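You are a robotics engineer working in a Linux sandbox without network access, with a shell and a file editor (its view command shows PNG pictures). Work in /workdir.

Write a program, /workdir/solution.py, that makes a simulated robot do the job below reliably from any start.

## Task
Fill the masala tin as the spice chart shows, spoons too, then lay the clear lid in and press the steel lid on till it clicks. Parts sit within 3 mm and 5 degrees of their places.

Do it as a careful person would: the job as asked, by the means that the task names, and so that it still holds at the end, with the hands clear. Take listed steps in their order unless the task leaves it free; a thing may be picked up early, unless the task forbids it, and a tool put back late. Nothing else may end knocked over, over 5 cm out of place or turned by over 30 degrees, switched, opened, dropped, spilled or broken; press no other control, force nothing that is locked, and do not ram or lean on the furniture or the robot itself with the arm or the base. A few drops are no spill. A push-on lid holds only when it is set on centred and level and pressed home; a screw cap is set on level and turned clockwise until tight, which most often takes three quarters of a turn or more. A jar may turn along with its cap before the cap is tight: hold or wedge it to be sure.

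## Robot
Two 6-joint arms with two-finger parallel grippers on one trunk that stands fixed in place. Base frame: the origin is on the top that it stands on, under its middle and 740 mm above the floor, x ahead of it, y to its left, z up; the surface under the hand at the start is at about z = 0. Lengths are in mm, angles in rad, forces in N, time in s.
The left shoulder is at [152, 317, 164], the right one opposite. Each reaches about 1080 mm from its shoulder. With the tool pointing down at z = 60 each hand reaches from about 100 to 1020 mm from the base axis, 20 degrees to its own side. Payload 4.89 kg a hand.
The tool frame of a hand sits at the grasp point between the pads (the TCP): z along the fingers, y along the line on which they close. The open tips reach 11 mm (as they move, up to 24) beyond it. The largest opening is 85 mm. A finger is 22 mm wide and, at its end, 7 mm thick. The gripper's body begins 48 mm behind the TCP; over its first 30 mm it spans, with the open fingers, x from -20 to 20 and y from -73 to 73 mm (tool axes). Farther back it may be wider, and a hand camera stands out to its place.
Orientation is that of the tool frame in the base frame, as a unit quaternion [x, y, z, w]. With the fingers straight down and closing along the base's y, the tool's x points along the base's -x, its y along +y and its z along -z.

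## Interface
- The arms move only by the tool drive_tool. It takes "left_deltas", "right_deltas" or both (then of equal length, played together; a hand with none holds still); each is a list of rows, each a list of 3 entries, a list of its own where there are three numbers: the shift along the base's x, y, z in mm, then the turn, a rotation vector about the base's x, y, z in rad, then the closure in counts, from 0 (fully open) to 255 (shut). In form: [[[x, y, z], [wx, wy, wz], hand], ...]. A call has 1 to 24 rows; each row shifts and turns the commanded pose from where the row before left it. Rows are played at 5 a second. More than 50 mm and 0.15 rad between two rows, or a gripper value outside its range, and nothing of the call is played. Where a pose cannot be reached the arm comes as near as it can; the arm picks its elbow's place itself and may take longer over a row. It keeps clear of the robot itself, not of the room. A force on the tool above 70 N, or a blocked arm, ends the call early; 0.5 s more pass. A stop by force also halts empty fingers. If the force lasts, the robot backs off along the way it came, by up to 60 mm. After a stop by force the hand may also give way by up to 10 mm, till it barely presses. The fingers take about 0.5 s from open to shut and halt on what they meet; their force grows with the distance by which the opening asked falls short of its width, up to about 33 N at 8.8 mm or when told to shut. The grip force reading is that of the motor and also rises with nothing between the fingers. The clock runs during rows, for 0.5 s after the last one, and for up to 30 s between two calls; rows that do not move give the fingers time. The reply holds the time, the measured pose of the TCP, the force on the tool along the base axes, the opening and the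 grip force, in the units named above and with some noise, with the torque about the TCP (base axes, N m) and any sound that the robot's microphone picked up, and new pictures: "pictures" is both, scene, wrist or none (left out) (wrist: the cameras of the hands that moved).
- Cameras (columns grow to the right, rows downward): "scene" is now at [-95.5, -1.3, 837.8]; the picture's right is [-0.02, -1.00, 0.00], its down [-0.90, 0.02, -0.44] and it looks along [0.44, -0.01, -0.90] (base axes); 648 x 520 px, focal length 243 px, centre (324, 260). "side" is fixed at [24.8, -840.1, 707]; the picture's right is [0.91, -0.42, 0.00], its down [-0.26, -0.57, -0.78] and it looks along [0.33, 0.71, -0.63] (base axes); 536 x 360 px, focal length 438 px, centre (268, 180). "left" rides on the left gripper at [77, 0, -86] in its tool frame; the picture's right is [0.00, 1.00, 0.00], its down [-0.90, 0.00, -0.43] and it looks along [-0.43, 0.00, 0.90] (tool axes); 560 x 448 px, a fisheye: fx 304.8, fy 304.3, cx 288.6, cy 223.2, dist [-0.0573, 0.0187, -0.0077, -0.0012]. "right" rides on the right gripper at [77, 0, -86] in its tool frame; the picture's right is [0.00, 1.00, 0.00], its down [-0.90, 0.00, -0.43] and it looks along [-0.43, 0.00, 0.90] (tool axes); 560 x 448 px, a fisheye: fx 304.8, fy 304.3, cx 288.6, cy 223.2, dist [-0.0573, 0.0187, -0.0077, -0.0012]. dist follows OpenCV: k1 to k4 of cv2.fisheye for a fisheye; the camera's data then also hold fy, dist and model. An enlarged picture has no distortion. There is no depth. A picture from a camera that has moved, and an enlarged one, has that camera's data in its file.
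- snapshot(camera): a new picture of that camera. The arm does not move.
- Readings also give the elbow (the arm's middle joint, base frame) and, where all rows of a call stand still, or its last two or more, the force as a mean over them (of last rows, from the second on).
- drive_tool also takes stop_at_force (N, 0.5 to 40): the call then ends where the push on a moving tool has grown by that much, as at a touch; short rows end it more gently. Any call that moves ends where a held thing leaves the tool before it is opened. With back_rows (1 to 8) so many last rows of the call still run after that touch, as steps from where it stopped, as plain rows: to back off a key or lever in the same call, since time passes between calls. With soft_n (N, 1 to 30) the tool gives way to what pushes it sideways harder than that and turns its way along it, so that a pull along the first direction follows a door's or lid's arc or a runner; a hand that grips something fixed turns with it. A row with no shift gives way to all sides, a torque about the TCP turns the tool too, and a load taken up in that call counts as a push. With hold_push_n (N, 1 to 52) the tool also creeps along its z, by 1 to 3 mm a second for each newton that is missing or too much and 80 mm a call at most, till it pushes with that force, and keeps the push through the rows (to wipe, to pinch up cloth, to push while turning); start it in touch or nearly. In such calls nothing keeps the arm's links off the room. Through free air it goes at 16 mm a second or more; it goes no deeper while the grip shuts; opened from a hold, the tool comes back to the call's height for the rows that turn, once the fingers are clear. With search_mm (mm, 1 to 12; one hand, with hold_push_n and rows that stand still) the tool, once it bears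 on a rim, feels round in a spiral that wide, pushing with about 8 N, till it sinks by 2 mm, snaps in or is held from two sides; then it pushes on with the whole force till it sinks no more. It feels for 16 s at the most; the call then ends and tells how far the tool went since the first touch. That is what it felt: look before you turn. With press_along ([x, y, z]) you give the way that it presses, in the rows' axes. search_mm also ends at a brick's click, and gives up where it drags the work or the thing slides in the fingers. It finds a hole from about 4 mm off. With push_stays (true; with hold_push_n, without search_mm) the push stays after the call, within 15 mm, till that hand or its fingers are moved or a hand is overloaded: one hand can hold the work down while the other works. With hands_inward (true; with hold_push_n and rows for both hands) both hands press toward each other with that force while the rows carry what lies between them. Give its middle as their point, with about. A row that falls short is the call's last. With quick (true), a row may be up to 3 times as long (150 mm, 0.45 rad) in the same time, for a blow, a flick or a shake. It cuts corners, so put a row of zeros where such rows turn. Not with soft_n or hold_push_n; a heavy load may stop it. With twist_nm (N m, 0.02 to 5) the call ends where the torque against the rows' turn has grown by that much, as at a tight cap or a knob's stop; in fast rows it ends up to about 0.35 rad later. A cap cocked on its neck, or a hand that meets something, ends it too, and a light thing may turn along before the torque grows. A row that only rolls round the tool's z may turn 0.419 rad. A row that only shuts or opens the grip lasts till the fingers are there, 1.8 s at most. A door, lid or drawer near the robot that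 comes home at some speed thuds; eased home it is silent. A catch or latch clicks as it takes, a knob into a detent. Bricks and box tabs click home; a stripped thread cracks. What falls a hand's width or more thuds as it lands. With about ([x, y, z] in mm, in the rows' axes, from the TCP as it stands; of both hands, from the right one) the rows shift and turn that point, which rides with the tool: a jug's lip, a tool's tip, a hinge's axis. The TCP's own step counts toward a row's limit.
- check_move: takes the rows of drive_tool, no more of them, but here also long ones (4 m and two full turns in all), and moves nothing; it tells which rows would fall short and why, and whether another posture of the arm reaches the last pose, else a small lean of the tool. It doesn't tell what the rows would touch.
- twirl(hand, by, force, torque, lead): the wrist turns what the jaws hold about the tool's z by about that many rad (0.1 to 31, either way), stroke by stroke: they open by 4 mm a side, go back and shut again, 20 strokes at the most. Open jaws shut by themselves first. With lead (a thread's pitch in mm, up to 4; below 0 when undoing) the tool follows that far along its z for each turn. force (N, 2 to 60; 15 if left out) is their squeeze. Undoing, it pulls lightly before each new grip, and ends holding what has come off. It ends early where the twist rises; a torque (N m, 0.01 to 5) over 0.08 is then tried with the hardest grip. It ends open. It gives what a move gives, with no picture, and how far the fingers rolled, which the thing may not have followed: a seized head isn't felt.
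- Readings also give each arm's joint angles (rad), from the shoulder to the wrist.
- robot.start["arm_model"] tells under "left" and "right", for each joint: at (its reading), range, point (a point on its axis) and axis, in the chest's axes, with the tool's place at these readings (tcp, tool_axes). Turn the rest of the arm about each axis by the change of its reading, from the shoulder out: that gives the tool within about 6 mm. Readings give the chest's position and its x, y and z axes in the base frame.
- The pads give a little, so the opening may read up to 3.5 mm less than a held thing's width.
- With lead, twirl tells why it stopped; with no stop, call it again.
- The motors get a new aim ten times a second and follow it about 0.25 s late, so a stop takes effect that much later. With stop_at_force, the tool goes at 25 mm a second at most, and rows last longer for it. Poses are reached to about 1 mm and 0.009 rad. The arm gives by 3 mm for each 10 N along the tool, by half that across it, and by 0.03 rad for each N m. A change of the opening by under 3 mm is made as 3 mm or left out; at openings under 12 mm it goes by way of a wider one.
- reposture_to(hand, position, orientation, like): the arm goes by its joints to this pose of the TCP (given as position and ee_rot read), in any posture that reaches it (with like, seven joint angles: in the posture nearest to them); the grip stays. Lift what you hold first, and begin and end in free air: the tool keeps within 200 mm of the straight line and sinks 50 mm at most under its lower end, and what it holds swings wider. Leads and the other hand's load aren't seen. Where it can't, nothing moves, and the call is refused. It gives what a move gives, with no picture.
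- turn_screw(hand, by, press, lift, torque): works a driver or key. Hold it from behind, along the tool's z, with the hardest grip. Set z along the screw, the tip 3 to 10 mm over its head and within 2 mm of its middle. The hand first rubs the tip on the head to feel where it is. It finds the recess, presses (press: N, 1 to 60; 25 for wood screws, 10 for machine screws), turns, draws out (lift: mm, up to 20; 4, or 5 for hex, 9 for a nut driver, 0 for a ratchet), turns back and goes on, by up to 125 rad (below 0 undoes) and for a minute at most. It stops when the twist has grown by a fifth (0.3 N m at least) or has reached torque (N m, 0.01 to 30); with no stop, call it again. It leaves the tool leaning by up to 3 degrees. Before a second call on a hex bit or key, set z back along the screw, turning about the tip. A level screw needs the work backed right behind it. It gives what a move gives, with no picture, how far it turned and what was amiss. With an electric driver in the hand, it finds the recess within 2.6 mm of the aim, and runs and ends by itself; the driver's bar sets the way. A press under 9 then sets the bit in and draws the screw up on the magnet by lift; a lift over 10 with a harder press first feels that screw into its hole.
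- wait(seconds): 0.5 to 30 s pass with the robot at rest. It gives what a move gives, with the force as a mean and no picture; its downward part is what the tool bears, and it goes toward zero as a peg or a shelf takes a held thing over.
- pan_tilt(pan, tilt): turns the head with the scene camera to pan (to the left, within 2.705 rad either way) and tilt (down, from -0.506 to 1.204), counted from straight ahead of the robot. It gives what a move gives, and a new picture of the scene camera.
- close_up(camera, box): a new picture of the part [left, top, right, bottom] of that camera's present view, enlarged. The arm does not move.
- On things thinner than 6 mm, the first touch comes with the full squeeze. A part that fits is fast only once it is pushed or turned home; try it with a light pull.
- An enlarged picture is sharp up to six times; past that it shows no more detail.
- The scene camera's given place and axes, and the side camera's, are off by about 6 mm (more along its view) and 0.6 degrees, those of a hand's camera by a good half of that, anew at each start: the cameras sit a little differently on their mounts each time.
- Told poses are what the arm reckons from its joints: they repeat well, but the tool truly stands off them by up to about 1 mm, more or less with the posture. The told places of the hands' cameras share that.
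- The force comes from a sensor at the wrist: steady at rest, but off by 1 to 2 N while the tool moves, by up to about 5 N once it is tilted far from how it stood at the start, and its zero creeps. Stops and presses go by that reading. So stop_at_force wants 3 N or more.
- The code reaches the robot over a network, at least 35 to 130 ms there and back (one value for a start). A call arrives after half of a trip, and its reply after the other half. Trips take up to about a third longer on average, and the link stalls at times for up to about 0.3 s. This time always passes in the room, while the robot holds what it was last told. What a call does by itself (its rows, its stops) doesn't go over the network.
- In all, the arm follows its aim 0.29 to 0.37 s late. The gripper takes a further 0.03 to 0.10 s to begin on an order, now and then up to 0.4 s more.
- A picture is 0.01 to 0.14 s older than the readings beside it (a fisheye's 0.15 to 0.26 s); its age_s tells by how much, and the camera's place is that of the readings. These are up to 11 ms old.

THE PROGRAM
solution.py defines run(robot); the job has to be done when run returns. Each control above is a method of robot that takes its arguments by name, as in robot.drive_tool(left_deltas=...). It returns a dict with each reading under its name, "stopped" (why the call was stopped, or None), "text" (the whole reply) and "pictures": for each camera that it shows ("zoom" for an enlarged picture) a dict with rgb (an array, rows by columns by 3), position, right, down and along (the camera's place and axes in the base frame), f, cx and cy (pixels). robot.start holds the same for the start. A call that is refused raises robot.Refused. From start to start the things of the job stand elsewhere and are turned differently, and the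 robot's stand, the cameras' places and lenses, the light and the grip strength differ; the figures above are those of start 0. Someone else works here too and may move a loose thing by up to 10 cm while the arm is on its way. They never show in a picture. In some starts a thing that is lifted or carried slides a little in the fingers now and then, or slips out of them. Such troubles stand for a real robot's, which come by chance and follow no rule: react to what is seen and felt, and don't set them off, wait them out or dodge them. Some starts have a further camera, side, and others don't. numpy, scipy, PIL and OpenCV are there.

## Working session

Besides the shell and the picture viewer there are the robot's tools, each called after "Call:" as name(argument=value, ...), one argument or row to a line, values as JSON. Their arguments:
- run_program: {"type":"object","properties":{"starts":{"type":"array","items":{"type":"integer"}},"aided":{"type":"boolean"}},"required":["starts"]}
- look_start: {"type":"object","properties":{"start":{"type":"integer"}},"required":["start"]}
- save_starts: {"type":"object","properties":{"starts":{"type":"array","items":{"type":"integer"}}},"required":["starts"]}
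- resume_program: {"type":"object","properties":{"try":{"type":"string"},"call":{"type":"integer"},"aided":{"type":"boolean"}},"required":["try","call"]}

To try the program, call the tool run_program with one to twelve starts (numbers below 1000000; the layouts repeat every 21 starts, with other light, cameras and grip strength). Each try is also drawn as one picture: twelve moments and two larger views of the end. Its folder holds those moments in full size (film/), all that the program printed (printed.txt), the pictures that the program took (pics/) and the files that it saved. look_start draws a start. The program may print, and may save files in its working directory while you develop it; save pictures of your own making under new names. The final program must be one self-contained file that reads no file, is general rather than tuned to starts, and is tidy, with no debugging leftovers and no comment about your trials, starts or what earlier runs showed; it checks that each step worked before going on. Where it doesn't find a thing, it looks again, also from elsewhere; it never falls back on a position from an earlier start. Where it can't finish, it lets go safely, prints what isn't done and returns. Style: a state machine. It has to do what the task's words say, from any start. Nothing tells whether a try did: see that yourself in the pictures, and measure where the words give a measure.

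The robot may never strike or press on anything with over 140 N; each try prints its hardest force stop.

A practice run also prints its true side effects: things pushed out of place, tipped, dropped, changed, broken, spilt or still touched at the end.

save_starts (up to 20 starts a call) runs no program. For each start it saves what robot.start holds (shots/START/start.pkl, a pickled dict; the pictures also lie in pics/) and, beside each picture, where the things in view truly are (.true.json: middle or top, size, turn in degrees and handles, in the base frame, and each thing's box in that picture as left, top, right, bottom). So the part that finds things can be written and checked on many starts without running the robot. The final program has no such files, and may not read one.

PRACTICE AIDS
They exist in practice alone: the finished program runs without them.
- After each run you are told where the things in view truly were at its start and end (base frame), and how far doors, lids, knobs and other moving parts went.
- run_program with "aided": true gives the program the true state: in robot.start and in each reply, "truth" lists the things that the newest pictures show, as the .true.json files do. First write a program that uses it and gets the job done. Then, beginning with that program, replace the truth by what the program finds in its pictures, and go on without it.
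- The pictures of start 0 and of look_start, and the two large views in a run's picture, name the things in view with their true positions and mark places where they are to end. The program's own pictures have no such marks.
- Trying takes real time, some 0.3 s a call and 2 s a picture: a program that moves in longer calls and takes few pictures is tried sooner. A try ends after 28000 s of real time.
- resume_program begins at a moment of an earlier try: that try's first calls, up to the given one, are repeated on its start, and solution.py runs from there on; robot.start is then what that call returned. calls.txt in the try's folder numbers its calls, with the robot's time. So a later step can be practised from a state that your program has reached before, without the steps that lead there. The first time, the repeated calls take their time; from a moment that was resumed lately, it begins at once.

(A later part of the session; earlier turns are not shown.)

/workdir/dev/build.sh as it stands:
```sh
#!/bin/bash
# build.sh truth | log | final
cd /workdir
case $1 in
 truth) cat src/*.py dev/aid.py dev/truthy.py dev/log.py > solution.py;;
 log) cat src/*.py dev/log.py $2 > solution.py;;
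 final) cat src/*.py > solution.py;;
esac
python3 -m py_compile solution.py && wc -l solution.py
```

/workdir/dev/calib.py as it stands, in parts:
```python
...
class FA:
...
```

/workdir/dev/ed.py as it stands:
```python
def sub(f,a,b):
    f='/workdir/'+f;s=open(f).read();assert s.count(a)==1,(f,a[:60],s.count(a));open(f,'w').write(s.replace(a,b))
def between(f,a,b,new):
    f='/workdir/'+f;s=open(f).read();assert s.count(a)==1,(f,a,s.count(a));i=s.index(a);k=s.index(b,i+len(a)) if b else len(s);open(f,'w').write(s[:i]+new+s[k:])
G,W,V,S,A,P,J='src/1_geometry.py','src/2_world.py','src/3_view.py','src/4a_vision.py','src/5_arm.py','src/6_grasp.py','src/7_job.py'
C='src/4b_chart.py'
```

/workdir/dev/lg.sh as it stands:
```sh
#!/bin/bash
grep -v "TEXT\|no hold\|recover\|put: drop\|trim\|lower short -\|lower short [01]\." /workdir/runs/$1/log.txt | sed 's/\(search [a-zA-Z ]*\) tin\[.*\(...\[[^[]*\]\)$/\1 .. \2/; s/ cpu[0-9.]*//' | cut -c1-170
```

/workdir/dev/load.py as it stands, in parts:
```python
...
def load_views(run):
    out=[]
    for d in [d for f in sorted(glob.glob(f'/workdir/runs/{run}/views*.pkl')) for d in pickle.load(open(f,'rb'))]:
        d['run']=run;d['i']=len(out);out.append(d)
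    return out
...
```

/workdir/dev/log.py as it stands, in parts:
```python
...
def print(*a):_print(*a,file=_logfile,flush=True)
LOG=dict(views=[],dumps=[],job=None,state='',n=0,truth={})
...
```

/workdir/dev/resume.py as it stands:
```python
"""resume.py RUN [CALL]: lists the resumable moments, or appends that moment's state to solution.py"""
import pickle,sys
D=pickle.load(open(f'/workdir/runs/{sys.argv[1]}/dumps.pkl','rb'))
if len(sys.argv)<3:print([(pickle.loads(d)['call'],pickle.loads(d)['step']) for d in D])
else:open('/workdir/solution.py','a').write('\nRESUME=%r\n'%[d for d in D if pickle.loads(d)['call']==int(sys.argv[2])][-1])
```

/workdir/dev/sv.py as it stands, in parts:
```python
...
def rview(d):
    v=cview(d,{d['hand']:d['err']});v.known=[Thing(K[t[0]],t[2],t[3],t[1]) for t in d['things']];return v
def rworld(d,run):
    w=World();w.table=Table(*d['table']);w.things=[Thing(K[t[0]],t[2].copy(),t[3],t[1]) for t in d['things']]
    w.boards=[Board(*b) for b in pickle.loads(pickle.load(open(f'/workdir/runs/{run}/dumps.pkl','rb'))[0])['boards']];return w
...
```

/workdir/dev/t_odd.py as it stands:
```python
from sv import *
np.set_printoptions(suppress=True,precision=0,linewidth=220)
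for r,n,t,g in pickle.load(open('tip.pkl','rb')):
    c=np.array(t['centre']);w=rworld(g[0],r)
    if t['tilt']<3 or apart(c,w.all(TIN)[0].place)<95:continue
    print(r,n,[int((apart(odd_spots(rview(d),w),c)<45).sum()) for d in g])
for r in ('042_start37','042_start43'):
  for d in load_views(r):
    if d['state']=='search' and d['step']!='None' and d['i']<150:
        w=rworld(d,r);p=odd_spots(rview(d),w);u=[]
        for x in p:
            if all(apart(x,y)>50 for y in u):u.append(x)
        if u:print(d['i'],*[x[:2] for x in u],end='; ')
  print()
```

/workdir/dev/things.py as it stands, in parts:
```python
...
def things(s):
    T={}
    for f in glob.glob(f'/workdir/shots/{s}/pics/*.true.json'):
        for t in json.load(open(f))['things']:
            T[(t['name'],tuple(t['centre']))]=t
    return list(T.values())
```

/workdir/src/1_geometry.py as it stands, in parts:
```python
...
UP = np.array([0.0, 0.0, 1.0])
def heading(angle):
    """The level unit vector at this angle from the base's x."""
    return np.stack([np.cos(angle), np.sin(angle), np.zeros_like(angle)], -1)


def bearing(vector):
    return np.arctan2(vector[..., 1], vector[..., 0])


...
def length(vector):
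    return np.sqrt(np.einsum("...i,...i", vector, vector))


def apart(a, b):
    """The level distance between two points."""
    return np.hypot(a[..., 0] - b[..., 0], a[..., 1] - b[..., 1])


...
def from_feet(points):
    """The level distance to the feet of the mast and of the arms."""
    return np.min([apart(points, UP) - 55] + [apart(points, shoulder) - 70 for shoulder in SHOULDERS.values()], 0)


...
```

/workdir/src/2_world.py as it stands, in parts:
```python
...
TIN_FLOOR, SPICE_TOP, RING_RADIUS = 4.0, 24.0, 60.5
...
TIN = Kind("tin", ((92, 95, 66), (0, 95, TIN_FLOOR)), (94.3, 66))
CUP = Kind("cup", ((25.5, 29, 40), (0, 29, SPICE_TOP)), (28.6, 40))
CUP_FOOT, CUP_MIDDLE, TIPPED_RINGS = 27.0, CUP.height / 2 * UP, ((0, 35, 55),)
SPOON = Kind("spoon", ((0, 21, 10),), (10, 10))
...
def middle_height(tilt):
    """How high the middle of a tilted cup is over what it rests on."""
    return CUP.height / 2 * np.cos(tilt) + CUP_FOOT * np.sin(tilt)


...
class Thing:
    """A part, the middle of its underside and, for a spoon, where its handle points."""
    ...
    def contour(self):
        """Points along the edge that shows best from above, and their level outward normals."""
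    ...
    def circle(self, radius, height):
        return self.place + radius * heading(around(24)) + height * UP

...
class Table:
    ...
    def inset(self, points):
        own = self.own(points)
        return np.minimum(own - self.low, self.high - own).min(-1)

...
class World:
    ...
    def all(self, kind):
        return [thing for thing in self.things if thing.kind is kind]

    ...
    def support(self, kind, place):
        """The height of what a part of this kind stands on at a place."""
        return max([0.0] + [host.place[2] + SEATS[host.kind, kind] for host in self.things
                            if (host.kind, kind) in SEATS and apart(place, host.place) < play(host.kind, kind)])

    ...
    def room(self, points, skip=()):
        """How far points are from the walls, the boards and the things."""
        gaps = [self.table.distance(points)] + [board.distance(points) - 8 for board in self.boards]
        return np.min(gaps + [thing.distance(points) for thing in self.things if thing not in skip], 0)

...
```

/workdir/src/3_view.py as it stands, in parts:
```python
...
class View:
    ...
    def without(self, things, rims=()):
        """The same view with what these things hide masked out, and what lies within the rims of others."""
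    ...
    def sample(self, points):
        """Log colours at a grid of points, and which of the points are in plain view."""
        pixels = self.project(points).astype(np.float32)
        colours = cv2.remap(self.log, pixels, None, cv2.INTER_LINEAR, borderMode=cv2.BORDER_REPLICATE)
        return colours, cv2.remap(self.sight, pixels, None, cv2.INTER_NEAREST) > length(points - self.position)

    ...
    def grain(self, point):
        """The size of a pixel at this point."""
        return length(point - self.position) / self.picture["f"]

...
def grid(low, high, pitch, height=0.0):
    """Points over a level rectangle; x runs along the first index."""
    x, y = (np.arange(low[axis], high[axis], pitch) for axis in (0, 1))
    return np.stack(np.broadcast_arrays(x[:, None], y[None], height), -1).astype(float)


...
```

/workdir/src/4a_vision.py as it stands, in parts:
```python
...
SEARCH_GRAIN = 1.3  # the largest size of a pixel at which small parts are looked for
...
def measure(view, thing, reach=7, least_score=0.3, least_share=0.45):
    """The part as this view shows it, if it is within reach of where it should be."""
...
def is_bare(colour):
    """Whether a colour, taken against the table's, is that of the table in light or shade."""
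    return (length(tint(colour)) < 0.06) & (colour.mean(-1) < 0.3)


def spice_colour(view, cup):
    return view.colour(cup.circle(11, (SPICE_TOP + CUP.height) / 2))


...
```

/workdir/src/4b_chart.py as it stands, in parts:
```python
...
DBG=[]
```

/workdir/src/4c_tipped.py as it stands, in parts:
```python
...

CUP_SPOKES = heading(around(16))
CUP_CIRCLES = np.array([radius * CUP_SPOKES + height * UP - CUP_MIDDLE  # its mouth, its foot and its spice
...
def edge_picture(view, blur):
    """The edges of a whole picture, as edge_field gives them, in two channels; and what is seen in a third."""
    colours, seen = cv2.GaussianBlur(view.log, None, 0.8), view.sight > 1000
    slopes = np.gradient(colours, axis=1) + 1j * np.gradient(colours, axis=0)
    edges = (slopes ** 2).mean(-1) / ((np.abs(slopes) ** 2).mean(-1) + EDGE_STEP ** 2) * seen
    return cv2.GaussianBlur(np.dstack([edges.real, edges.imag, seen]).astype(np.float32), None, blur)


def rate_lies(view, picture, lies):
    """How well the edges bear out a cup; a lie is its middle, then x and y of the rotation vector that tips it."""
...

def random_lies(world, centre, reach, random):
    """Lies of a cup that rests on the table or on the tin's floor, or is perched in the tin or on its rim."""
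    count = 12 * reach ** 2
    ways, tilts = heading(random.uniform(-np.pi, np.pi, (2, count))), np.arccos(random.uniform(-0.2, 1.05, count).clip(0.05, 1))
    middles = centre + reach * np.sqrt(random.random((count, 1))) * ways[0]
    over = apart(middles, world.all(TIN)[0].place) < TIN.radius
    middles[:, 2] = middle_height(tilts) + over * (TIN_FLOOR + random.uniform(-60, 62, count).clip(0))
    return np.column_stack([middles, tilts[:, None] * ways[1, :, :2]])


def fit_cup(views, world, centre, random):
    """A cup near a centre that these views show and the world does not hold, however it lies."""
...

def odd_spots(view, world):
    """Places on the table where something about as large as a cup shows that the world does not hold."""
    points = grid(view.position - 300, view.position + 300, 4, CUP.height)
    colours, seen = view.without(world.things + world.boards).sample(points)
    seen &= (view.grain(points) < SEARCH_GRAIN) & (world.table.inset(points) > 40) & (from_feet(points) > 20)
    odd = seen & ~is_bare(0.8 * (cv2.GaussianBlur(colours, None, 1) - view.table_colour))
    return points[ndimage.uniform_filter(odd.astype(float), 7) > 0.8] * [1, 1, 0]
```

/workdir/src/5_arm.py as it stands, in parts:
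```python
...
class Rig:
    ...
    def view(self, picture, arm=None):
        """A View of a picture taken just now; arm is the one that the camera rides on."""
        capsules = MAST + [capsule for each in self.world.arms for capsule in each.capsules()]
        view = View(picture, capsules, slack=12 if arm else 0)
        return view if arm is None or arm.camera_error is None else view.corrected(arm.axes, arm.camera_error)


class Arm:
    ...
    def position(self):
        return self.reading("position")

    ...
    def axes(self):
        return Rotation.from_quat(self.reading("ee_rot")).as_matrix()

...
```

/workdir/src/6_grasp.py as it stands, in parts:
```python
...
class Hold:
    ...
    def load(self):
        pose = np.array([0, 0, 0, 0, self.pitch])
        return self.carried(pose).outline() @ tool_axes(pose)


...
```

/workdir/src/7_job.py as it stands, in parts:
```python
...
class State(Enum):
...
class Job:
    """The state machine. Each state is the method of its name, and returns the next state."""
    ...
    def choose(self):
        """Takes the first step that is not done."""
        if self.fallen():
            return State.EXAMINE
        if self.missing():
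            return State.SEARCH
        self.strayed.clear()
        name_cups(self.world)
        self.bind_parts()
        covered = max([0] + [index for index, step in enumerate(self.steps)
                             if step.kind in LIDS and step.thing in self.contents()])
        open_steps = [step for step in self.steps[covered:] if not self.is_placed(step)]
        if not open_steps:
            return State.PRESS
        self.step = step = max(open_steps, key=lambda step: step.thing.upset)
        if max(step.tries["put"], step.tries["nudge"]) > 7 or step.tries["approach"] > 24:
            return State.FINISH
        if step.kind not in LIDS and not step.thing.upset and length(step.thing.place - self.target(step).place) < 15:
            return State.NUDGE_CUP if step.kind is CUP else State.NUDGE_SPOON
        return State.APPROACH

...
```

View /workdir/v/show.png

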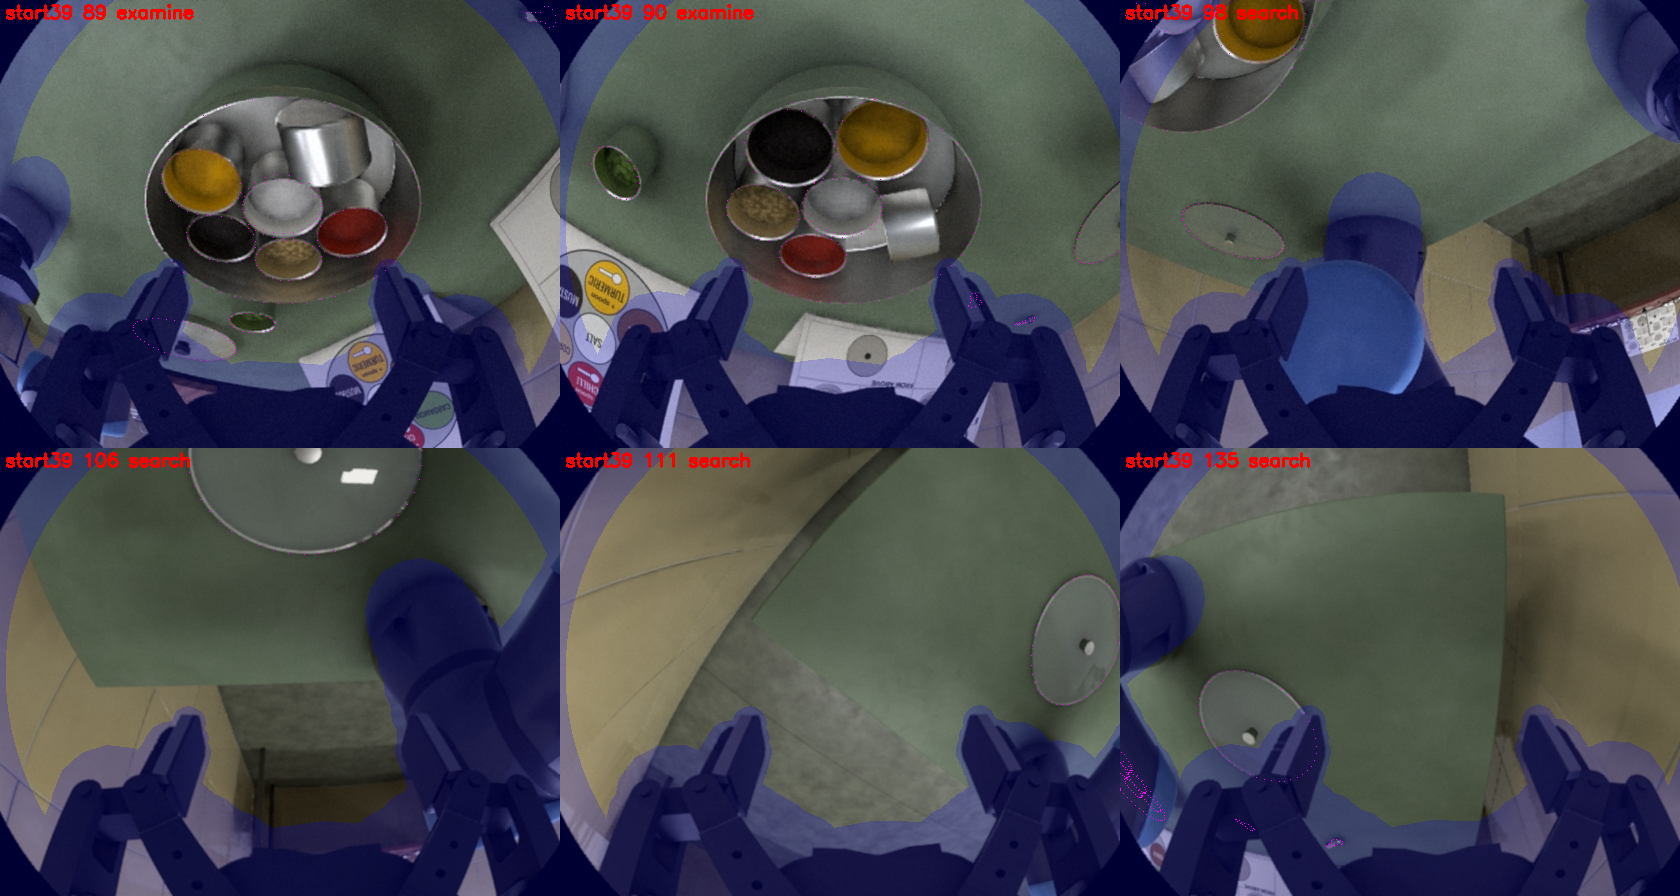

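```bash
cd /workdir/dev && python3 - <<'E'
from ed import *
between('src/4c_tipped.py','    points = grid(view.position - 300',None,'''    points = grid(view.position - 300, view.position + 300, 4)
    colours, seen = view.without(world.things + world.boards).sample(points)
    seen &= (view.grain(points) < SEARCH_GRAIN) & (world.table.inset(points) > 30) & (from_feet(points) > 20)
    odd = seen & ~is_bare(0.8 * (cv2.GaussianBlur(colours, None, 1) - view.table_colour))
    hidden = points[ndimage.uniform_filter(odd.astype(float), 8) > 0.8]
    return (hidden + (view.position - hidden) * CUP.radius / view.position[2]) * [1, 1, 0]
''')
E
python3 t_odd.py; cat t_tip.py
cat > t_fit.py <<'E'
"""all cup examinations of the given runs, refitted"""
from sv import *
import time,glob,os
np.set_printoptions(suppress=True,precision=2,linewidth=220)
def groups():
    if os.path.exists('ex.pkl'):return pickle.load(open('ex.pkl','rb'))
    G=[]
    for r in ['044_start37']+[os.path.basename(p) for p in sorted(glob.glob('../runs/045_*'))]:
        g=[]
        for d in load_views(r):
            if d['state']=='examine':g.append(d)
            elif g:
                if g[0]['things'][-1][0]=='cup' :G.append((r,g))
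                g=[]
    pickle.dump(G,open('ex.pkl','wb'));return G
def case(r,g):
    w=rworld(g[0],r);vs=[rview(d) for d in g]
    A=np.zeros((3,3));b=np.zeros(3)
    for d in g:
        z=FA(d,0).axes[:,2];P=np.eye(3)-np.outer(z,z);A+=P;b+=P@d['readings'][d['hand']+'_position']
    aim=np.linalg.solve(A,b)
    t=min([t for t in w.all(CUP)],key=lambda t:length(t.place+30*UP-aim));w.things.remove(t)
    T=[o for d in g for o in d['truth'] if o['name'].endswith(' cup') and apart(np.array(o['centre']),aim)<100 and all(apart(np.array(o['centre']),c.place)>9 for c in w.all(CUP))]
    return w,vs,aim,(T[0] if T else None),length(t.place+30*UP-aim)<8
if __name__=='__main__':
  for k,(r,g) in enumerate(groups()):
    if len(sys.argv)>2 and str(k) not in sys.argv[2:]:continue
    w,vs,aim,T,ok=case(r,g)
    if not ok:continue
    out=[];t0=time.time()
    for s in range(int(sys.argv[1]) if T else 1):
        f=fit_cup(vs,w,aim,np.random.default_rng(s));sc,pl,ti=DBG[-1]
        out.append('%.2f'%sc+(' e%.0f t%.0f'%(length(pl+CUP_MIDDLE-T['centre']),np.degrees(ti)) if T else '')+('' if f else ' -'))
    print(k,r,g[0]['i'],len(g),T and (T['tilt'],T['centre'][2],int(apart(np.array(T['centre']),w.all(TIN)[0].place))),out,'%.1fs'%((time.time()-t0)/len(out)),flush=True)
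E
timeout 560 python3 t_fit.py 2
```

```text
043_start34 turmeric cup [99, 151, 117, 28, 0, 158, 85, 207]
043_start39 coriander cup [48, 29, 34, 66, 87, 62, 54, 109]
043_start41 turmeric cup [9, 53, 4, 0, 0, 103, 25, 79]
043_start45 turmeric cup [0, 51, 35, 36, 146, 54, 76, 36]
043_start45 chilli cup [55, 50, 6, 18, 113, 0, 81, 87]
42 [229.  27.]; 44 [218.  23.]; 50 [229.  26.]; 51 [224.  45.]; 53 [227.  27.]; 55 [217.  23.]; 57 [203.  26.]; 58 [223.  13.]; 66 [222.  29.]; 73 [224.  29.]; 78 [213.  31.]; 79 [227.  16.]; 80 [204.  27.]; 81 [209.  10.]; 82 [227.  34.]; 83 [224.  34.]; 86 [240.  35.]; 88 [210.  18.]; 92 [217.  25.]; 113 [36. 96.]; 120 [ -14. -113.]; 
39 [338. 350.]; 72 [ 76. 186.]; 140 [140. 490.]; 
from sv import *
import time
np.set_printoptions(suppress=True,precision=1,linewidth=220)
rows=[];rng=np.random.default_rng(1)
for r,n,t,g in pickle.load(open('tip.pkl','rb')):
    if t['tilt']<3:continue
    w=rworld(g[0],r);V=[rview(d) for d in g];c=np.array(t['centre'])
    w.things=[x for x in w.things if x.kind is not CUP or x.place[2]==0]+[Thing(CUP,np.array(o['centre'])-20*UP) for o in g[0]['truth'] if 'cup' in o['name'] and o['name']!=n]
    out=[];t0=time.time();tin=w.all(TIN)[0].place
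    bad=[Thing(Kind('x',((0,36,70),),(1,1)),np.array(o['centre'])-35*UP) for o in g[0]['truth'] if o['tilt']>3]
    for vs,cen in (([v.without([b for b in bad if apart(b.place,c)>1]) for v in V[4:]],c+[20,20,0]),([v.without(bad) for v in V[4:]],c),([v.without(bad) for v in V[4:]],tin)):
        f=fit_cup(vs,w,cen,rng);s,p,tilt=DBG[-1];out.append('%s tilt %3.0f s %.2f %s'%(p+20*UP-c,np.degrees(tilt),s,f and round(np.degrees(f.yaw))))
    print(r[-2:],n[:4],t['tilt'],' | '.join(out),'%.0fs'%(time.time()-t0))
0 044_start37 1 4 None ['0.08 -'] 2.6s
1 044_start37 6 4 (50, 32.0, 126) ['0.47 e1 t51', '0.48 e1 t51'] 3.3s
2 044_start37 14 4 (0, 20.0, 178) ['0.62 e2 t1', '0.62 e2 t3'] 3.9s
3 045_start34 40 4 (0, 20.0, 124) ['0.46 e1 t2', '0.45 e2 t0'] 3.5s
4 045_start34 62 4 (0, 20.0, 141) ['0.51 e3 t3', '0.49 e3 t3'] 3.1s
5 045_start34 87 4 (0, 24.0, 60) ['0.40 e3 t4', '0.40 e3 t4'] 2.6s
6 045_start35 38 4 (0, 20.0, 190) ['0.53 e2 t3', '0.53 e2 t4'] 3.9s
7 045_start35 52 4 (0, 20.0, 181) ['0.60 e1 t2', '0.60 e1 t2'] 3.8s
8 045_start35 64 4 (87, 32.0, 59) ['0.32 e1 t87', '0.32 e2 t89'] 2.5s
9 045_start35 70 4 (87, 28.0, 185) ['0.40 e1 t87', '0.40 e1 t87'] 3.9s
10 045_start35 76 4 (0, 20.0, 191) ['0.63 e2 t3', '0.62 e2 t2'] 3.9s
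11 045_start35 87 4 (0, 20.0, 158) ['0.62 e2 t2', '0.62 e2 t3'] 3.6s
12 045_start35 103 4 (180, 20.0, 207) ['0.23 e4 t6 -', '0.23 e4 t6 -'] 3.9s
13 045_start35 108 4 None ['0.10 -'] 2.3s
14 045_start35 125 4 (180, 20.0, 207) ['0.24 e4 t5 -', '0.24 e3 t6 -'] 3.8s
15 045_start35 138 4 None ['-0.05 -'] 3.9s
16 045_start35 160 4 None ['0.00 -'] 3.9s
17 045_start35 165 4 None ['0.03 -'] 3.7s
19 045_start35 193 3 None ['0.06 -'] 2.9s
20 045_start35 197 4 None ['0.10 -'] 3.8s
21 045_start35 202 4 None ['-0.00 -'] 4.0s
22 045_start35 207 4 None ['-0.04 -'] 4.0s
23 045_start38 37 4 (0, 86.0, 91) ['0.50 e1 t1', '0.51 e1 t2'] 2.7s
24 045_start38 53 4 (0, 20.0, 138) ['0.63 e3 t3', '0.64 e3 t4'] 3.0s
25 045_start38 70 4 (0, 20.0, 135) ['0.50 e2 t3', '0.50 e3 t3'] 3.1s
26 045_start39 38 4 (61, 36.0, 61) ['0.45 e2 t63', '0.45 e2 t62'] 2.8s
27 045_start39 44 4 (0, 20.0, 180) ['0.56 e2 t2', '0.56 e2 t1'] 3.8s
28 045_start39 60 4 (0, 20.0, 138) ['0.68 e1 t2', '0.67 e1 t1'] 3.0s
29 045_start39 89 4 (87, 32.0, 59) ['0.38 e2 t88', '0.38 e2 t89'] 2.1s
30 045_start39 99 4 None ['0.11 -'] 4.1s
31 045_start39 107 4 None ['0.02 -'] 3.9s
32 045_start39 112 4 None ['0.19'] 4.0s
35 045_start39 136 4 None ['0.18 -'] 4.0s
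36 045_start39 152 4 None ['0.02 -'] 2.6s
37 045_start39 174 4 (87, 32.0, 59) ['0.14 e102 t43 -', '0.28 e1 t86'] 2.5s
38 045_start39 180 4 (87, 28.0, 182) ['0.35 e2 t87', '0.35 e1 t87'] 3.9s
39 045_start39 186 4 (0, 20.0, 183) ['0.59 e3 t2', '0.60 e2 t2'] 4.0s
40 045_start41 36 4 (0, 20.0, 130) ['0.54 e2 t0', '0.54 e2 t1'] 3.5s
41 045_start41 52 4 (53, 32.0, 126) ['0.50 e1 t53', '0.49 e1 t53'] 3.2s
42 045_start41 58 4 (0, 20.0, 181) ['0.68 e3 t3', '0.68 e3 t2'] 3.6s
43 045_start41 80 4 (0, 24.0, 62) ['0.53 e2 t1', '0.53 e2 t2'] 2.4s
44 045_start45 36 4 (87, 32.0, 47) ['0.34 e1 t87', '0.34 e2 t87'] 2.6s
45 045_start45 42 4 (0, 20.0, 183) ['0.51 e2 t2', '0.51 e2 t2'] 3.7s
46 045_start45 61 4 (0, 20.0, 163) ['0.62 e3 t3', '0.62 e3 t3'] 3.3s
47 045_start45 82 4 (0, 20.0, 141) ['0.44 e4 t4', '0.45 e4 t4'] 3.5s
```

```bash
cd /workdir/dev && python3 - <<'E'
from ed import *
T='src/4c_tipped.py'
between(T,'def random_lies(','def odd_spots','''def random_lies(world, centre, random, reach=95, count=200_000):
    """Lies of a cup that rests on the table or on the tin's floor, or is perched in the tin or on its rim."""
    ways = heading(random.uniform(-np.pi, np.pi, (2, count)))
    tilts = np.arccos(random.uniform(-0.3, 1.05, count).clip(0.05, 1))
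    middles = centre + reach * np.sqrt(random.random((count, 1))) * ways[0]
    over = apart(middles, world.all(TIN)[0].place) < TIN.radius
    middles[:, 2] = middle_height(tilts) + over * (TIN_FLOOR + random.uniform(-60, 62, count).clip(0))
    return np.column_stack([middles, tilts[:, None] * ways[1, :, :2]])


def fit_cup(views, world, centre, random):
    """A cup near a centre that these views show and the world does not hold, however it lies."""
    others = [thing for thing in world.things if thing.kind is not TIN]
    views = [view.without(world.boards, rims=others) for view in views]
    lies = random_lies(world, centre, random)
    for blur, kept, copies in FIT_ROUNDS:
        tilts = length(lies[:, 3:])
        steady = (tilts < np.pi / 2 + 0.02 * blur) | (tilts > np.pi - 0.1 - 0.05 * blur)
        lies = lies[steady & (np.minimum(world.room(lies[:, :3]), from_feet(lies)) > 16)]
        if not len(lies) or len(views) < 2:
            return None
        batches, pictures = np.array_split(lies, len(lies) // 2000 + 1), [edge_picture(view, blur) for view in views]
        scores = np.mean([np.concatenate([rate_lies(view, picture, batch) for batch in batches])
                          for view, picture in zip(views, pictures)], 0)
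        best = lies[np.argsort(-scores)[:kept]]
        lies = random.normal(np.repeat(best, copies, 0), blur * np.array([0.8, 0.8, 1.2, 0.03, 0.03]))
        lies[::3, 3:] *= 1 - np.pi / length(lies[::3, 3:])[:, None]  # with mouth and foot changed over
    place, tilt, yaw = best[0, :3] - CUP_MIDDLE, length(best[0, 3:]), bearing(best[0, 3:]) - np.pi / 2
    DBG.append((scores.max(), place.copy(), tilt))
    if tilt < 0.3 and place[2] < world.support(CUP, place) + 3.5:
        place[2], tilt = world.support(CUP, place), 0.0
    cup = Thing(CUP, place, yaw, tilt=min(tilt, np.pi) * (tilt > 0.1))
    cup.colours = [np.zeros(3)] if cup.tilt else [spice_colour(view, cup) for view in views]
    return cup if scores.max() > 0.21 + 0.06 * max(np.cos(tilt), 0) else None


''')
sub(T,'''CUP_SPOKES = heading''','''FIT_ROUNDS = (  # the blur of the edges in pixels, how many lies are kept, and how often each is varied
    (3.5, 2000, 20), (2.5, 500, 30), (1.8, 120, 60), (1.2, 30, 100), (0.8, 10, 200), (0.5, 1, 1))
CUP_SPOKES = heading''')
sub(W,'CUP.height / 2 * np.cos(tilt)','CUP.height / 2 * np.abs(np.cos(tilt))')
E
timeout 580 python3 t_fit.py 4 8 12 14 29 37 44 26 32 35 30 5 47 3 0
```

```text
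0 044_start37 1 4 None ['0.08 -'] 4.6s
3 045_start34 40 4 (0, 20.0, 124) ['0.50 e2 t180', '0.50 e2 t181', '0.50 e2 t180', '0.50 e2 t179'] 6.3s
5 045_start34 87 4 (0, 24.0, 60) ['0.45 e2 t181', '0.46 e2 t180', '0.46 e2 t181', '0.45 e3 t179'] 4.5s
8 045_start35 64 4 (87, 32.0, 59) ['0.33 e1 t88', '0.33 e2 t88', '0.32 e1 t88', '0.32 e1 t88'] 4.3s
12 045_start35 103 4 (180, 20.0, 207) ['0.52 e2 t181', '0.52 e2 t179', '0.52 e2 t181', '0.52 e2 t181'] 6.7s
14 045_start35 125 4 (180, 20.0, 207) ['0.52 e2 t180', '0.52 e2 t181', '0.52 e2 t180', '0.51 e2 t179'] 7.1s
26 045_start39 38 4 (61, 36.0, 61) ['0.45 e2 t62', '0.45 e2 t63', '0.44 e2 t62', '0.45 e1 t62'] 4.6s
29 045_start39 89 4 (87, 32.0, 59) ['0.38 e2 t88', '0.38 e2 t88', '0.38 e2 t89', '0.38 e2 t88'] 3.5s
30 045_start39 99 4 None ['0.04 -'] 5.8s
32 045_start39 112 4 None ['0.00 -'] 6.2s
35 045_start39 136 4 None ['0.09 -'] 5.5s
37 045_start39 174 4 (87, 32.0, 59) ['0.28 e1 t87', '0.28 e1 t86', '0.27 e1 t86', '0.14 e110 t29 -'] 4.4s
44 045_start45 36 4 (87, 32.0, 47) ['0.34 e1 t87', '0.34 e1 t87', '0.34 e1 t87', '0.34 e1 t87'] 4.5s
47 045_start45 82 4 (0, 20.0, 141) ['0.44 e3 t3', '0.45 e4 t4', '0.44 e3 t4', '0.44 e4 t4'] 6.3s
```

```bash
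cd /workdir/dev && python3 - <<'E'
from ed import *
T='src/4c_tipped.py'
sub(T,'''        best = lies[np.argsort(-scores)[:kept]]
''','''        scores[length(lies[:, 3:]) > 2] *= 0.68  # an upright cup has all the edges of one that is upside down
        best = lies[np.argsort(-scores)[:kept]]
''')
E
timeout 580 python3 t_fit.py 1 | cut -c1-80
```

```text
0 044_start37 1 4 None ['0.08 -'] 4.7s
1 044_start37 6 4 (50, 32.0, 126) ['0.48 e1 t51'] 6.1s
2 044_start37 14 4 (0, 20.0, 178) ['0.61 e3 t3'] 6.6s
3 045_start34 40 4 (0, 20.0, 124) ['0.46 e1 t2'] 6.1s
4 045_start34 62 4 (0, 20.0, 141) ['0.50 e3 t3'] 5.6s
5 045_start34 87 4 (0, 24.0, 60) ['0.40 e3 t3'] 4.6s
6 045_start35 38 4 (0, 20.0, 190) ['0.53 e2 t3'] 6.7s
7 045_start35 52 4 (0, 20.0, 181) ['0.59 e2 t2'] 6.7s
8 045_start35 64 4 (87, 32.0, 59) ['0.32 e1 t87'] 4.4s
9 045_start35 70 4 (87, 28.0, 185) ['0.40 e1 t87'] 6.8s
10 045_start35 76 4 (0, 20.0, 191) ['0.62 e2 t2'] 7.1s
11 045_start35 87 4 (0, 20.0, 158) ['0.62 e2 t3'] 6.8s
12 045_start35 103 4 (180, 20.0, 207) ['0.35 e2 t181'] 7.0s
13 045_start35 108 4 None ['0.11 -'] 3.9s
14 045_start35 125 4 (180, 20.0, 207) ['0.35 e2 t179'] 7.3s
15 045_start35 138 4 None ['-0.05 -'] 7.2s
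16 045_start35 160 4 None ['0.04 -'] 6.9s
17 045_start35 165 4 None ['0.04 -'] 5.4s
19 045_start35 193 3 None ['0.06 -'] 5.3s
20 045_start35 197 4 None ['0.10 -'] 7.2s
21 045_start35 202 4 None ['-0.01 -'] 7.4s
22 045_start35 207 4 None ['0.00 -'] 7.4s
23 045_start38 37 4 (0, 86.0, 91) ['0.50 e1 t1'] 5.0s
24 045_start38 53 4 (0, 20.0, 138) ['0.63 e3 t4'] 5.6s
25 045_start38 70 4 (0, 20.0, 135) ['0.50 e2 t2'] 5.5s
26 045_start39 38 4 (61, 36.0, 61) ['0.45 e2 t62'] 4.5s
27 045_start39 44 4 (0, 20.0, 180) ['0.57 e2 t1'] 6.8s
28 045_start39 60 4 (0, 20.0, 138) ['0.67 e1 t1'] 5.5s
29 045_start39 89 4 (87, 32.0, 59) ['0.38 e2 t89'] 3.5s
30 045_start39 99 4 None ['0.04 -'] 5.9s
31 045_start39 107 4 None ['0.02 -'] 7.1s
32 045_start39 112 4 None ['0.00 -'] 6.3s
35 045_start39 136 4 None ['0.09 -'] 5.9s
36 045_start39 152 4 None ['0.02 -'] 4.7s
37 045_start39 174 4 (87, 32.0, 59) ['0.28 e1 t87'] 4.3s
38 045_start39 180 4 (87, 28.0, 182) ['0.35 e2 t87'] 7.0s
39 045_start39 186 4 (0, 20.0, 183) ['0.59 e4 t3'] 7.1s
40 045_start41 36 4 (0, 20.0, 130) ['0.54 e2 t2'] 6.4s
41 045_start41 52 4 (53, 32.0, 126) ['0.50 e1 t53'] 5.9s
42 045_start41 58 4 (0, 20.0, 181) ['0.68 e3 t3'] 6.9s
43 045_start41 80 4 (0, 24.0, 62) ['0.53 e2 t1'] 4.6s
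44 045_start45 36 4 (87, 32.0, 47) ['0.34 e1 t87'] 4.7s
45 045_start45 42 4 (0, 20.0, 183) ['0.51 e2 t1'] 7.0s
46 045_start45 61 4 (0, 20.0, 163) ['0.62 e3 t2'] 6.1s
47 045_start45 82 4 (0, 20.0, 141) ['0.44 e4 t3'] 6.1s
```

```bash
cd /workdir/dev && python3 - <<'E'
from ed import *
sub(J,'''        self.strayed.clear()
''','''        self.strayed, self.world.mirages = set(), []
''')
E
cat > x_stop.py <<'E'

_ap=Job.approach
def _a(self):
    if LOG['n']>STOPAT and not self.step.thing.upset:return State.FINISH
    return _ap(self)
Job.approach=_a
E
python3 resume.py 045_start35; sed 's/STOPAT/430/' x_stop.py > /tmp/x.py; ./build.sh log /tmp/x.py; python3 resume.py 045_start35 403
```

```text
[(47, 'None'), (81, 'None'), (87, 'salt cup'), (111, 'salt cup'), (137, 'mustard cup'), (140, 'mustard cup'), (153, 'mustard cup'), (177, 'mustard cup'), (197, 'turmeric cup'), (200, 'turmeric cup'), (212, 'turmeric cup'), (239, 'turmeric cup'), (242, 'turmeric cup'), (254, 'turmeric cup'), (269, 'turmeric cup'), (284, 'turmeric cup'), (300, 'turmeric cup'), (312, 'turmeric cup'), (325, 'salt cup'), (341, 'turmeric cup'), (344, 'turmeric cup'), (356, 'turmeric cup'), (379, 'turmeric cup'), (403, 'coriander cup'), (406, 'coriander cup'), (418, 'coriander cup'), (421, 'coriander cup'), (434, 'coriander cup'), (478, 'coriander cup'), (491, 'coriander cup'), (520, 'coriander cup'), (536, 'coriander cup'), (594, 'coriander cup'), (609, 'coriander cup'), (612, 'coriander cup'), (641, 'coriander cup'), (704, 'coriander cup'), (717, 'coriander cup'), (730, 'coriander cup'), (742, 'coriander cup'), (745, 'coriander cup'), (759, 'coriander cup'), (762, 'coriander cup'), (775, 'coriander cup'), (778, 'coriander cup'), (791, 'coriander cup'), (797, 'coriander cup')]
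2247 solution.py
```

Call:
resume_program(
  try="045_start35",
  call=403,
  aided=true,
)

```text
start 35: the program ran to its end; ended at 750 s after 88 calls; force stops 0; side effects: none; picture: runs/046_start35/film.png
truly, at the start (base frame, mm): masala tin middle [321.0, 69.0, 33.0], turned -106.0 degrees; salt cup middle [108.0, -9.0, 20.0], turned 21.0 degrees; turmeric cup middle [119.0, 88.0, 20.0], turned 9.0 degrees; mustard cup middle [502.0, 284.0, 20.0], turned 155.0 degrees; coriander cup middle [267.0, 245.0, 20.0], turned -119.0 degrees; chilli cup middle [369.0, 252.0, 20.0], turned -98.0 degrees; cardamom cup middle [469.0, -43.0, 20.0], turned -67.0 degrees; cumin cup middle [484.0, 193.0, 20.0], turned 13.0 degrees; spice spoon middle [502.0, 86.0, 5.0], turned -23.0 degrees; spice spoon middle [539.0, 454.0, 5.0], turned 18.0 degrees; clear inner lid middle [366.0, 488.0, 9.0], turned -77.0 degrees; masala tin lid middle [140.0, -224.0, 18.0], turned -161.0 degrees; spice chart middle [605.0, -174.0, 133.0], turned -101.0 degrees; masala tin leaflet middle [699.0, 258.0, 133.0], turned -107.0 degrees
truly, at the end (base frame, mm): masala tin middle [321.0, 69.0, 33.0], turned -106.0 degrees; salt cup middle [321.0, 69.0, 24.0], turned 36.0 degrees; turmeric cup middle [261.0, 83.0, 24.0], turned -13.0 degrees; mustard cup middle [280.0, 24.0, 24.0], turned 90.0 degrees; coriander cup middle [360.0, -129.0, 20.0], turned 147.0 degrees; chilli cup middle [369.0, 252.0, 20.0], turned -98.0 degrees; cardamom cup middle [469.0, -43.0, 20.0], turned -67.0 degrees; cumin cup middle [484.0, 193.0, 20.0], turned 13.0 degrees; spice spoon middle [502.0, 86.0, 5.0], turned -23.0 degrees; spice spoon middle [539.0, 454.0, 5.0],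 turned 18.0 degrees; clear inner lid middle [366.0, 488.0, 9.0], turned -77.0 degrees; masala tin lid middle [140.0, -224.0, 18.0], turned -161.0 degrees
JUDGE salt 0.0 ring [221.4 146.7  28.4  27.7 166.1 161.6] yaw -39.4 spoons [(145.2, 106, 5.0), (436.2, 147, 5.0)] lids [(421.4, 9.0), (344.4, 18.0)] tilts []
closed False troubles [] tries salt cup:ap2pu1nu1 turmeric cup:dr1ap4pu2
```

```bash
cd /workdir/dev && ./lg.sh 046_start35 | cut -c1-160; sed 's/STOPAT/400/' x_stop.py > /tmp/x.py; ./build.sh log /tmp/x.py; python3 resume.py 042_start43 337; ./lg.sh 042_start43 | sed -n '/^\[320/,$p' | head -30
```

```text
[403] t593 search None .. cup[320.  70.]
   forget cup [320.2  69.7   0. ]
[406] t609 examine None turmeric cup [260.5  83.4   4. ] yaw -99 tilt 0 False 0.10621842801344605 mir 1 true [([261.0, 83.0, 24.0], 0)]
[418] t615 search None .. cup[ 383. -111.]
   forget cup [ 383.1 -110.5    0. ]
[421] t637 examine None cup [ 383.8 -127.7   -1.9] yaw -249 tilt 180 False 0.35498698570073506 mir 1 true [([384.0, -128.0, 20.0], 180)]
[434] t651 approach coriander cup left [ 383.  -125.6   35.4  -68.5  -15. ] w56 a-0 o85.0 direct False s-22
[438] t659 grasp coriander cup w 55.7 dF [ 0.2  0.5 -0.8]
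[442] t667 set_aside coriander cup 
   forget coriander cup [ 380.7 -130.4    0. ]
[447] t682 examine coriander cup cup [ 364.4 -135.1    6. ] yaw 83 tilt 88 False 0.43825314359597467 mir 0 true [([365.0, -135.0, 28.0], 87)]
[459] t700 approach coriander cup right [ 366.  -122.8   32.    82.9   38. ] w56 a7 o85.0 direct False s19
[465] t710 grasp coriander cup w 56.3 dF [-0.2  0.2 -1.1]
[470] t718 set_aside coriander cup 
   forget coriander cup [ 360.  -130.1    0. ]
[475] t737 examine coriander cup cup [ 361.6 -129.4    0. ] yaw -199 tilt 0 False 0.5105680767116993 mir 0 true [([360.0, -129.0, 20.0], 0)]
Not done: place the coriander cup, place the chilli cup, place the cumin cup, place the cardamom cup, place the chilli spoon, place the turmeric spoon, place th
[488] t749 finish coriander cup 
2247 solution.py
[320] t467 approach chilli spoon left [373.6 414.8  28.5 -20.    0. ] w8 a0.0 o30 direct True s28
[324] t472 grasp chilli spoon w 8.0 dF [ 0.3 -0.1 -0.3]
[328] t476 put chilli spoon 
put: stopped in row 16 (left hand): the held thing left the tool; the commanded pose is now the measured one
   forget spoon [420.6 224.6  71.4]
[332] t482 inspect chilli spoon saltcu:0.3 mustcu:1.0 turmcu:0.5 coricu:1.0 chilcu:1.2 cumicu:0.6 cardcu:1.0
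[337] t484 search chilli spoon .. spo[409. 202.]
[340] t506 examine chilli spoon 
   locate spoon [406.8 201.6   0. ] -> None view 87
   forget spoon [406.8 201.6   0. ]
[353] t514 approach chilli spoon left [406.  190.6  26.   -6.    0. ] w20 a0.0 o66 direct False s8
[357] t518 search chilli spoon .. spo[405. 202.]
[361] t536 examine chilli spoon 
[373] t549 approach chilli spoon right [408.4 190.6  26.    0.    0. ] w20 a0.0 o66 direct False s9
[379] t553 grasp chilli spoon w 66.4 dF [ 0.1 -0.9 -0.3]
[382] t563 approach chilli spoon right [404.7 191.1  26.  186.    0. ] w20 a0.0 o66 direct False s8
[387] t571 grasp chilli spoon w 66.8 dF [-0.2  0.1 -1. ]
grasp: the fingers did not close on the spoon
   forget spoon [405.4 201.7   0. ]
[394] t576 search chilli spoon .. spo[412. 199.]
[398] t599 examine chilli spoon 
[411] t616 approach chilli spoon left [ 406.8  187.6   26.  -180.     0. ] w20 a0.0 o66 direct False s8
[419] t621 grasp chilli spoon w 41.6 dF [ 0.8 -0.1 -0.5]
[423] t628 set_aside chilli spoon 
   locate spoon [440.2 230.4   0. ] -> [441.9 224.6   0. ] view 104
[428] t634 approach chilli spoon left [441.3 247.7  27.7 -88.9 -38. ] w8 a0.0 o30 direct True s34
[434] t640 grasp chilli spoon w 8.0 dF [ 0.4 -0.4 -0.4]
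   forget spoon [444.7 141.4   0. ]
[438] t648 turn_over chilli spoon 
[441] t656 search chilli spoon .. spo[578. 220.]
```

Call:
resume_program(
  try="042_start43",
  call=337,
  aided=true,
)

```text
start 43: the program ran to its end; ended at 683 s after 132 calls; force stops 0; side effects: none; picture: runs/047_start43/film.png
truly, at the start (base frame, mm): masala tin middle [276.0, 186.0, 33.0], turned -96.0 degrees; salt cup middle [292.0, -178.0, 20.0], turned 54.0 degrees; turmeric cup middle [109.0, 22.0, 20.0], turned -161.0 degrees; mustard cup middle [420.0, 549.0, 20.0], turned 149.0 degrees; coriander cup middle [445.0, 171.0, 20.0], turned 36.0 degrees; chilli cup middle [214.0, 345.0, 20.0], turned -109.0 degrees; cardamom cup middle [222.0, 0.0, 20.0], turned 123.0 degrees; cumin cup middle [362.0, -2.0, 20.0], turned 158.0 degrees; spice spoon middle [480.0, 447.0, 5.0], turned -5.0 degrees; spice spoon middle [382.0, 412.0, 5.0], turned 160.0 degrees; clear inner lid middle [246.0, 589.0, 9.0], turned 83.0 degrees; masala tin lid middle [90.0, -210.0, 18.0], turned 163.0 degrees; spice chart middle [583.0, -80.0, 133.0], turned -91.0 degrees; masala tin leaflet middle [653.0, 424.0, 133.0], turned -93.0 degrees
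truly, at the end (base frame, mm): masala tin middle [276.0, 186.0, 33.0], turned -96.0 degrees; salt cup middle [276.0, 186.0, 24.0], turned 140.0 degrees; turmeric cup middle [216.0, 192.0, 24.0], turned -164.0 degrees; mustard cup middle [241.0, 136.0, 24.0], turned 164.0 degrees; coriander cup middle [302.0, 131.0, 24.0], turned 1.0 degrees; chilli cup middle [337.0, 180.0, 24.0], turned -163.0 degrees; cardamom cup middle [311.0, 236.0, 24.0], turned 80.0 degrees; cumin cup middle [251.0, 241.0, 24.0], turned -55.0 degrees; spice spoon middle [480.0, 447.0, 5.0], turned -5.0 degrees; spice spoon middle [442.0, 162.0, 5.0], turned -82.0 degrees; clear inner lid middle [246.0, 589.0, 9.0], turned 83.0 degrees; masala tin lid middle [90.0, -210.0, 18.0], turned 163.0 degrees; masala tin leaflet middle [653.0, 424.0, 133.0], turned -93.0 degrees
JUDGE salt 0.0 ring [0.9 0.7 0.6 0.5 0.3 0.6] yaw -5.3 spoons [(302.8, 90, 5.0), (107.4, 13, 5.0)] lids [(404.1, 9.0), (437.5, 18.0)] tilts []
closed False troubles ['the fingers did not close on the spoon'] tries salt cup:ap2pu1nu1 mustard cup:ap2pu2 cardamom cup:ap2pu2 chilli spoon:ap7pu1
```

```bash
cd /workdir/dev && ./lg.sh 047_start43 | cut -c1-160
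```

```text
[337] t484 search None .. spo[405. 199.]
   forget spoon [405.1 198.7   0. ]
[340] t506 examine None spoon [406.8 201.6   0. ] yaw 449 tilt 0 True  mir 0 true [([407.0, 202.0, 5.0], 180)]
   locate spoon [406.8 201.6   0. ] -> None view 5
   forget spoon [406.8 201.6   0. ]
[353] t514 approach chilli spoon left [406.6 190.6  26.   -0.    0. ] w20 a-11 o66 direct False s8
[357] t517 search chilli spoon .. spo[405. 202.]
   forget spoon [404.7 202.    0. ]
[361] t536 examine chilli spoon spoon [407.1 202.    0. ] yaw 90 tilt 0 True  mir 0 true [([407.0, 202.0, 5.0], 180)]
[373] t548 approach chilli spoon right [408.7 190.6  26.   -0.    0. ] w20 a-11 o66 direct False s9
[379] t552 grasp chilli spoon w 66.4 dF [ 0.1 -0.5  0. ]
[382] t563 approach chilli spoon right [404.7 191.1  26.  186.    0. ] w20 a-11 o66 direct False s8
[387] t571 grasp chilli spoon w 65.6 dF [ 0.2 -0.3 -1.1]
grasp: the fingers did not close on the spoon
   forget spoon [405.6 201.9   0. ]
[394] t576 search chilli spoon .. spo[410. 208.]
   forget spoon [409.6 207.9   0. ]
[398] t599 examine chilli spoon spoon [406.  208.2   0. ] yaw 91 tilt 0 True  mir 0 true [([406.0, 207.0, 5.0], 180)]
[411] t617 approach chilli spoon left [ 404.4  196.7   26.  -180.     0. ] w20 a-11 o66 direct False s7
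[419] t625 grasp chilli spoon w 41.6 dF [ 0.2 -0.3 -0.4]
[425] t630 set_aside chilli spoon 
[430] t630 approach chilli spoon left [444.2 254.   27.7 -99.1 -38. ] w8 a16 o30 direct True s28
[431] t636 inspect chilli spoon saltcu:0.6 mustcu:0.6 turmcu:0.1 coricu:1.0 chilcu:1.0 cumicu:0.6 cardcu:1.4
   locate spoon [440.4 230.2   0. ] -> [438.9 225.4   0. ] view 23
   locate spoon [438.9 225.4   0. ] -> [441.7 223.    0. ] view 24
[436] t644 approach chilli spoon left [440.9 248.3  27.7 -87.5 -38. ] w8 a16 o30 direct True s28
[444] t648 grasp chilli spoon w 8.0 dF [0.1 0.1 0. ]
   forget spoon [446.4 133.2   0. ]
[447] t657 turn_over chilli spoon 
[450] t662 search chilli spoon .. spo[442. 162.]
   forget spoon [442.4 161.6   0. ]
[454] t677 examine chilli spoon spoon [442.3 161.4   0. ] yaw 278 tilt 0 False  mir 0 true [([442.0, 162.0, 5.0], 0)]
Not done: place the chilli spoon, place the turmeric spoon, place the clear lid, place the steel lid, press the steel lid on
[466] t682 finish chilli spoon 
```

```bash
cd /workdir/dev && cat patch.py why.py; cat > t_flip.py <<'E'
from sv import *
np.set_printoptions(suppress=True,precision=1,linewidth=220)
ims=[]
for r in sys.argv[1:]:
  for d in load_views(r):
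    T=[t for t in d['truth'] if 'spoon' in t['name'] and t['tilt']>170]
    if not T or not d['hand']:continue
    t=Thing(SPOON,np.array(T[0]['centre'])-5*UP,np.radians(T[0]['yaw']),flipped=True)
    v=rview(d)
    if v.grain(t.place)>.7 or t.place[2]>2:continue
    f=measure(v,t,7,0,0)
    P=t.place+.35*grid([-100]*2,[100]*2,1)+2*UP
    c,s=v.sample(P);im=np.clip(np.exp(c)-8,0,255)[...,::-1]*1.3;im[~s]=im[~s]*.7+(40,0,0);im=np.clip(im,0,255).astype(np.uint8).copy()
    for x,col in ((t,(0,255,0)),(f,(255,0,255))):
        if x:
            for p in (x.contour()[0]-t.place)/.35+100:cv2.circle(im,(int(p[1]),int(p[0])),0,col)
    cv2.putText(im,f"{d['i']} {d['state'][:4]} "+(f"{f.score:.2f} {f.share:.2f} e{apart(f.place,t.place):.0f}" if f else ''),(2,12),0,.45,(0,0,255));ims.append(im)
ims=ims[:32]
while len(ims)%8:ims.append(ims[0]*0)
cv2.imwrite('/workdir/v/show.png',np.vstack([np.hstack(ims[k:k+8]) for k in range(0,len(ims),8)]))
E
python3 t_flip.py 047_start43 && echo ok
```

```text
"""patch.py RUN name idx... : rectified top-down patches round a true thing that is tilted (or the first)"""
from sv import *
run,name=sys.argv[1:3];V=load_views(run);ims=[]
idx=[int(a) for a in sys.argv[3:]] or range(len(V))
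for i in idx:
    d=V[i]
    if not d['hand']:continue
    T=[t for t in d['truth'] if name in t['name'] and (len(sys.argv)>3 or t['tilt']>3)]
    if not T:continue
    t=T[0];v=rview(d);c=np.array(t['centre'])
    if not v.sees(c[None])[0] or v.grain(c)>1.3:continue
    col,seen=v.sample(c+grid([-45,-45],[45,45],.45)*(1 if 'spoon' in name else 1.6));im=np.clip(np.exp(col)-8,0,255).astype(np.uint8)[::-1,::-1,::-1].copy()
    cv2.putText(im,f"{i} t{t['tilt']} y{t['yaw']:.0f} g{v.grain(c):.1f}",(2,12),0,.45,(0,255,255));ims.append(im)
    if len(ims)==14:break
while len(ims)%7:ims.append(ims[0]*0)
cv2.imwrite('/workdir/v/t.png',np.vstack([np.hstack(ims[k:k+7]) for k in range(0,len(ims),7)]))
"""why.py RUN name : how each view scores the true thing"""
from sv import *
np.set_printoptions(suppress=True,precision=2,linewidth=200)
run,name=sys.argv[1:3];V=load_views(run);n=0
for d in V:
    if not d['hand'] or d['state'] not in('search','calibrate'):continue
    v=rview(d);T=[t for t in v.true if name in str(t)]
    if not T:continue
    t=T[0];w=rworld(d,run);s=v.without([x for x in w.loose() if apart(x.place,t.place)>15]+w.boards)
    vis=s.sees(t.contour()[0]).mean()
    if vis<.25:continue
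    f=measure(s,t,7,0,-1);print(d['i'],d['hand'],np.round(d['readings'][d['hand']+'_position']),'g%.2f vis %.2f'%(v.grain(t.place),vis),(f.place-t.place)[:2],'sc%.2f sh%.2f'%(f.score,f.share),looks_right(s,f),w.could_hold(f));n+=1
    if n>15:break
ok
```

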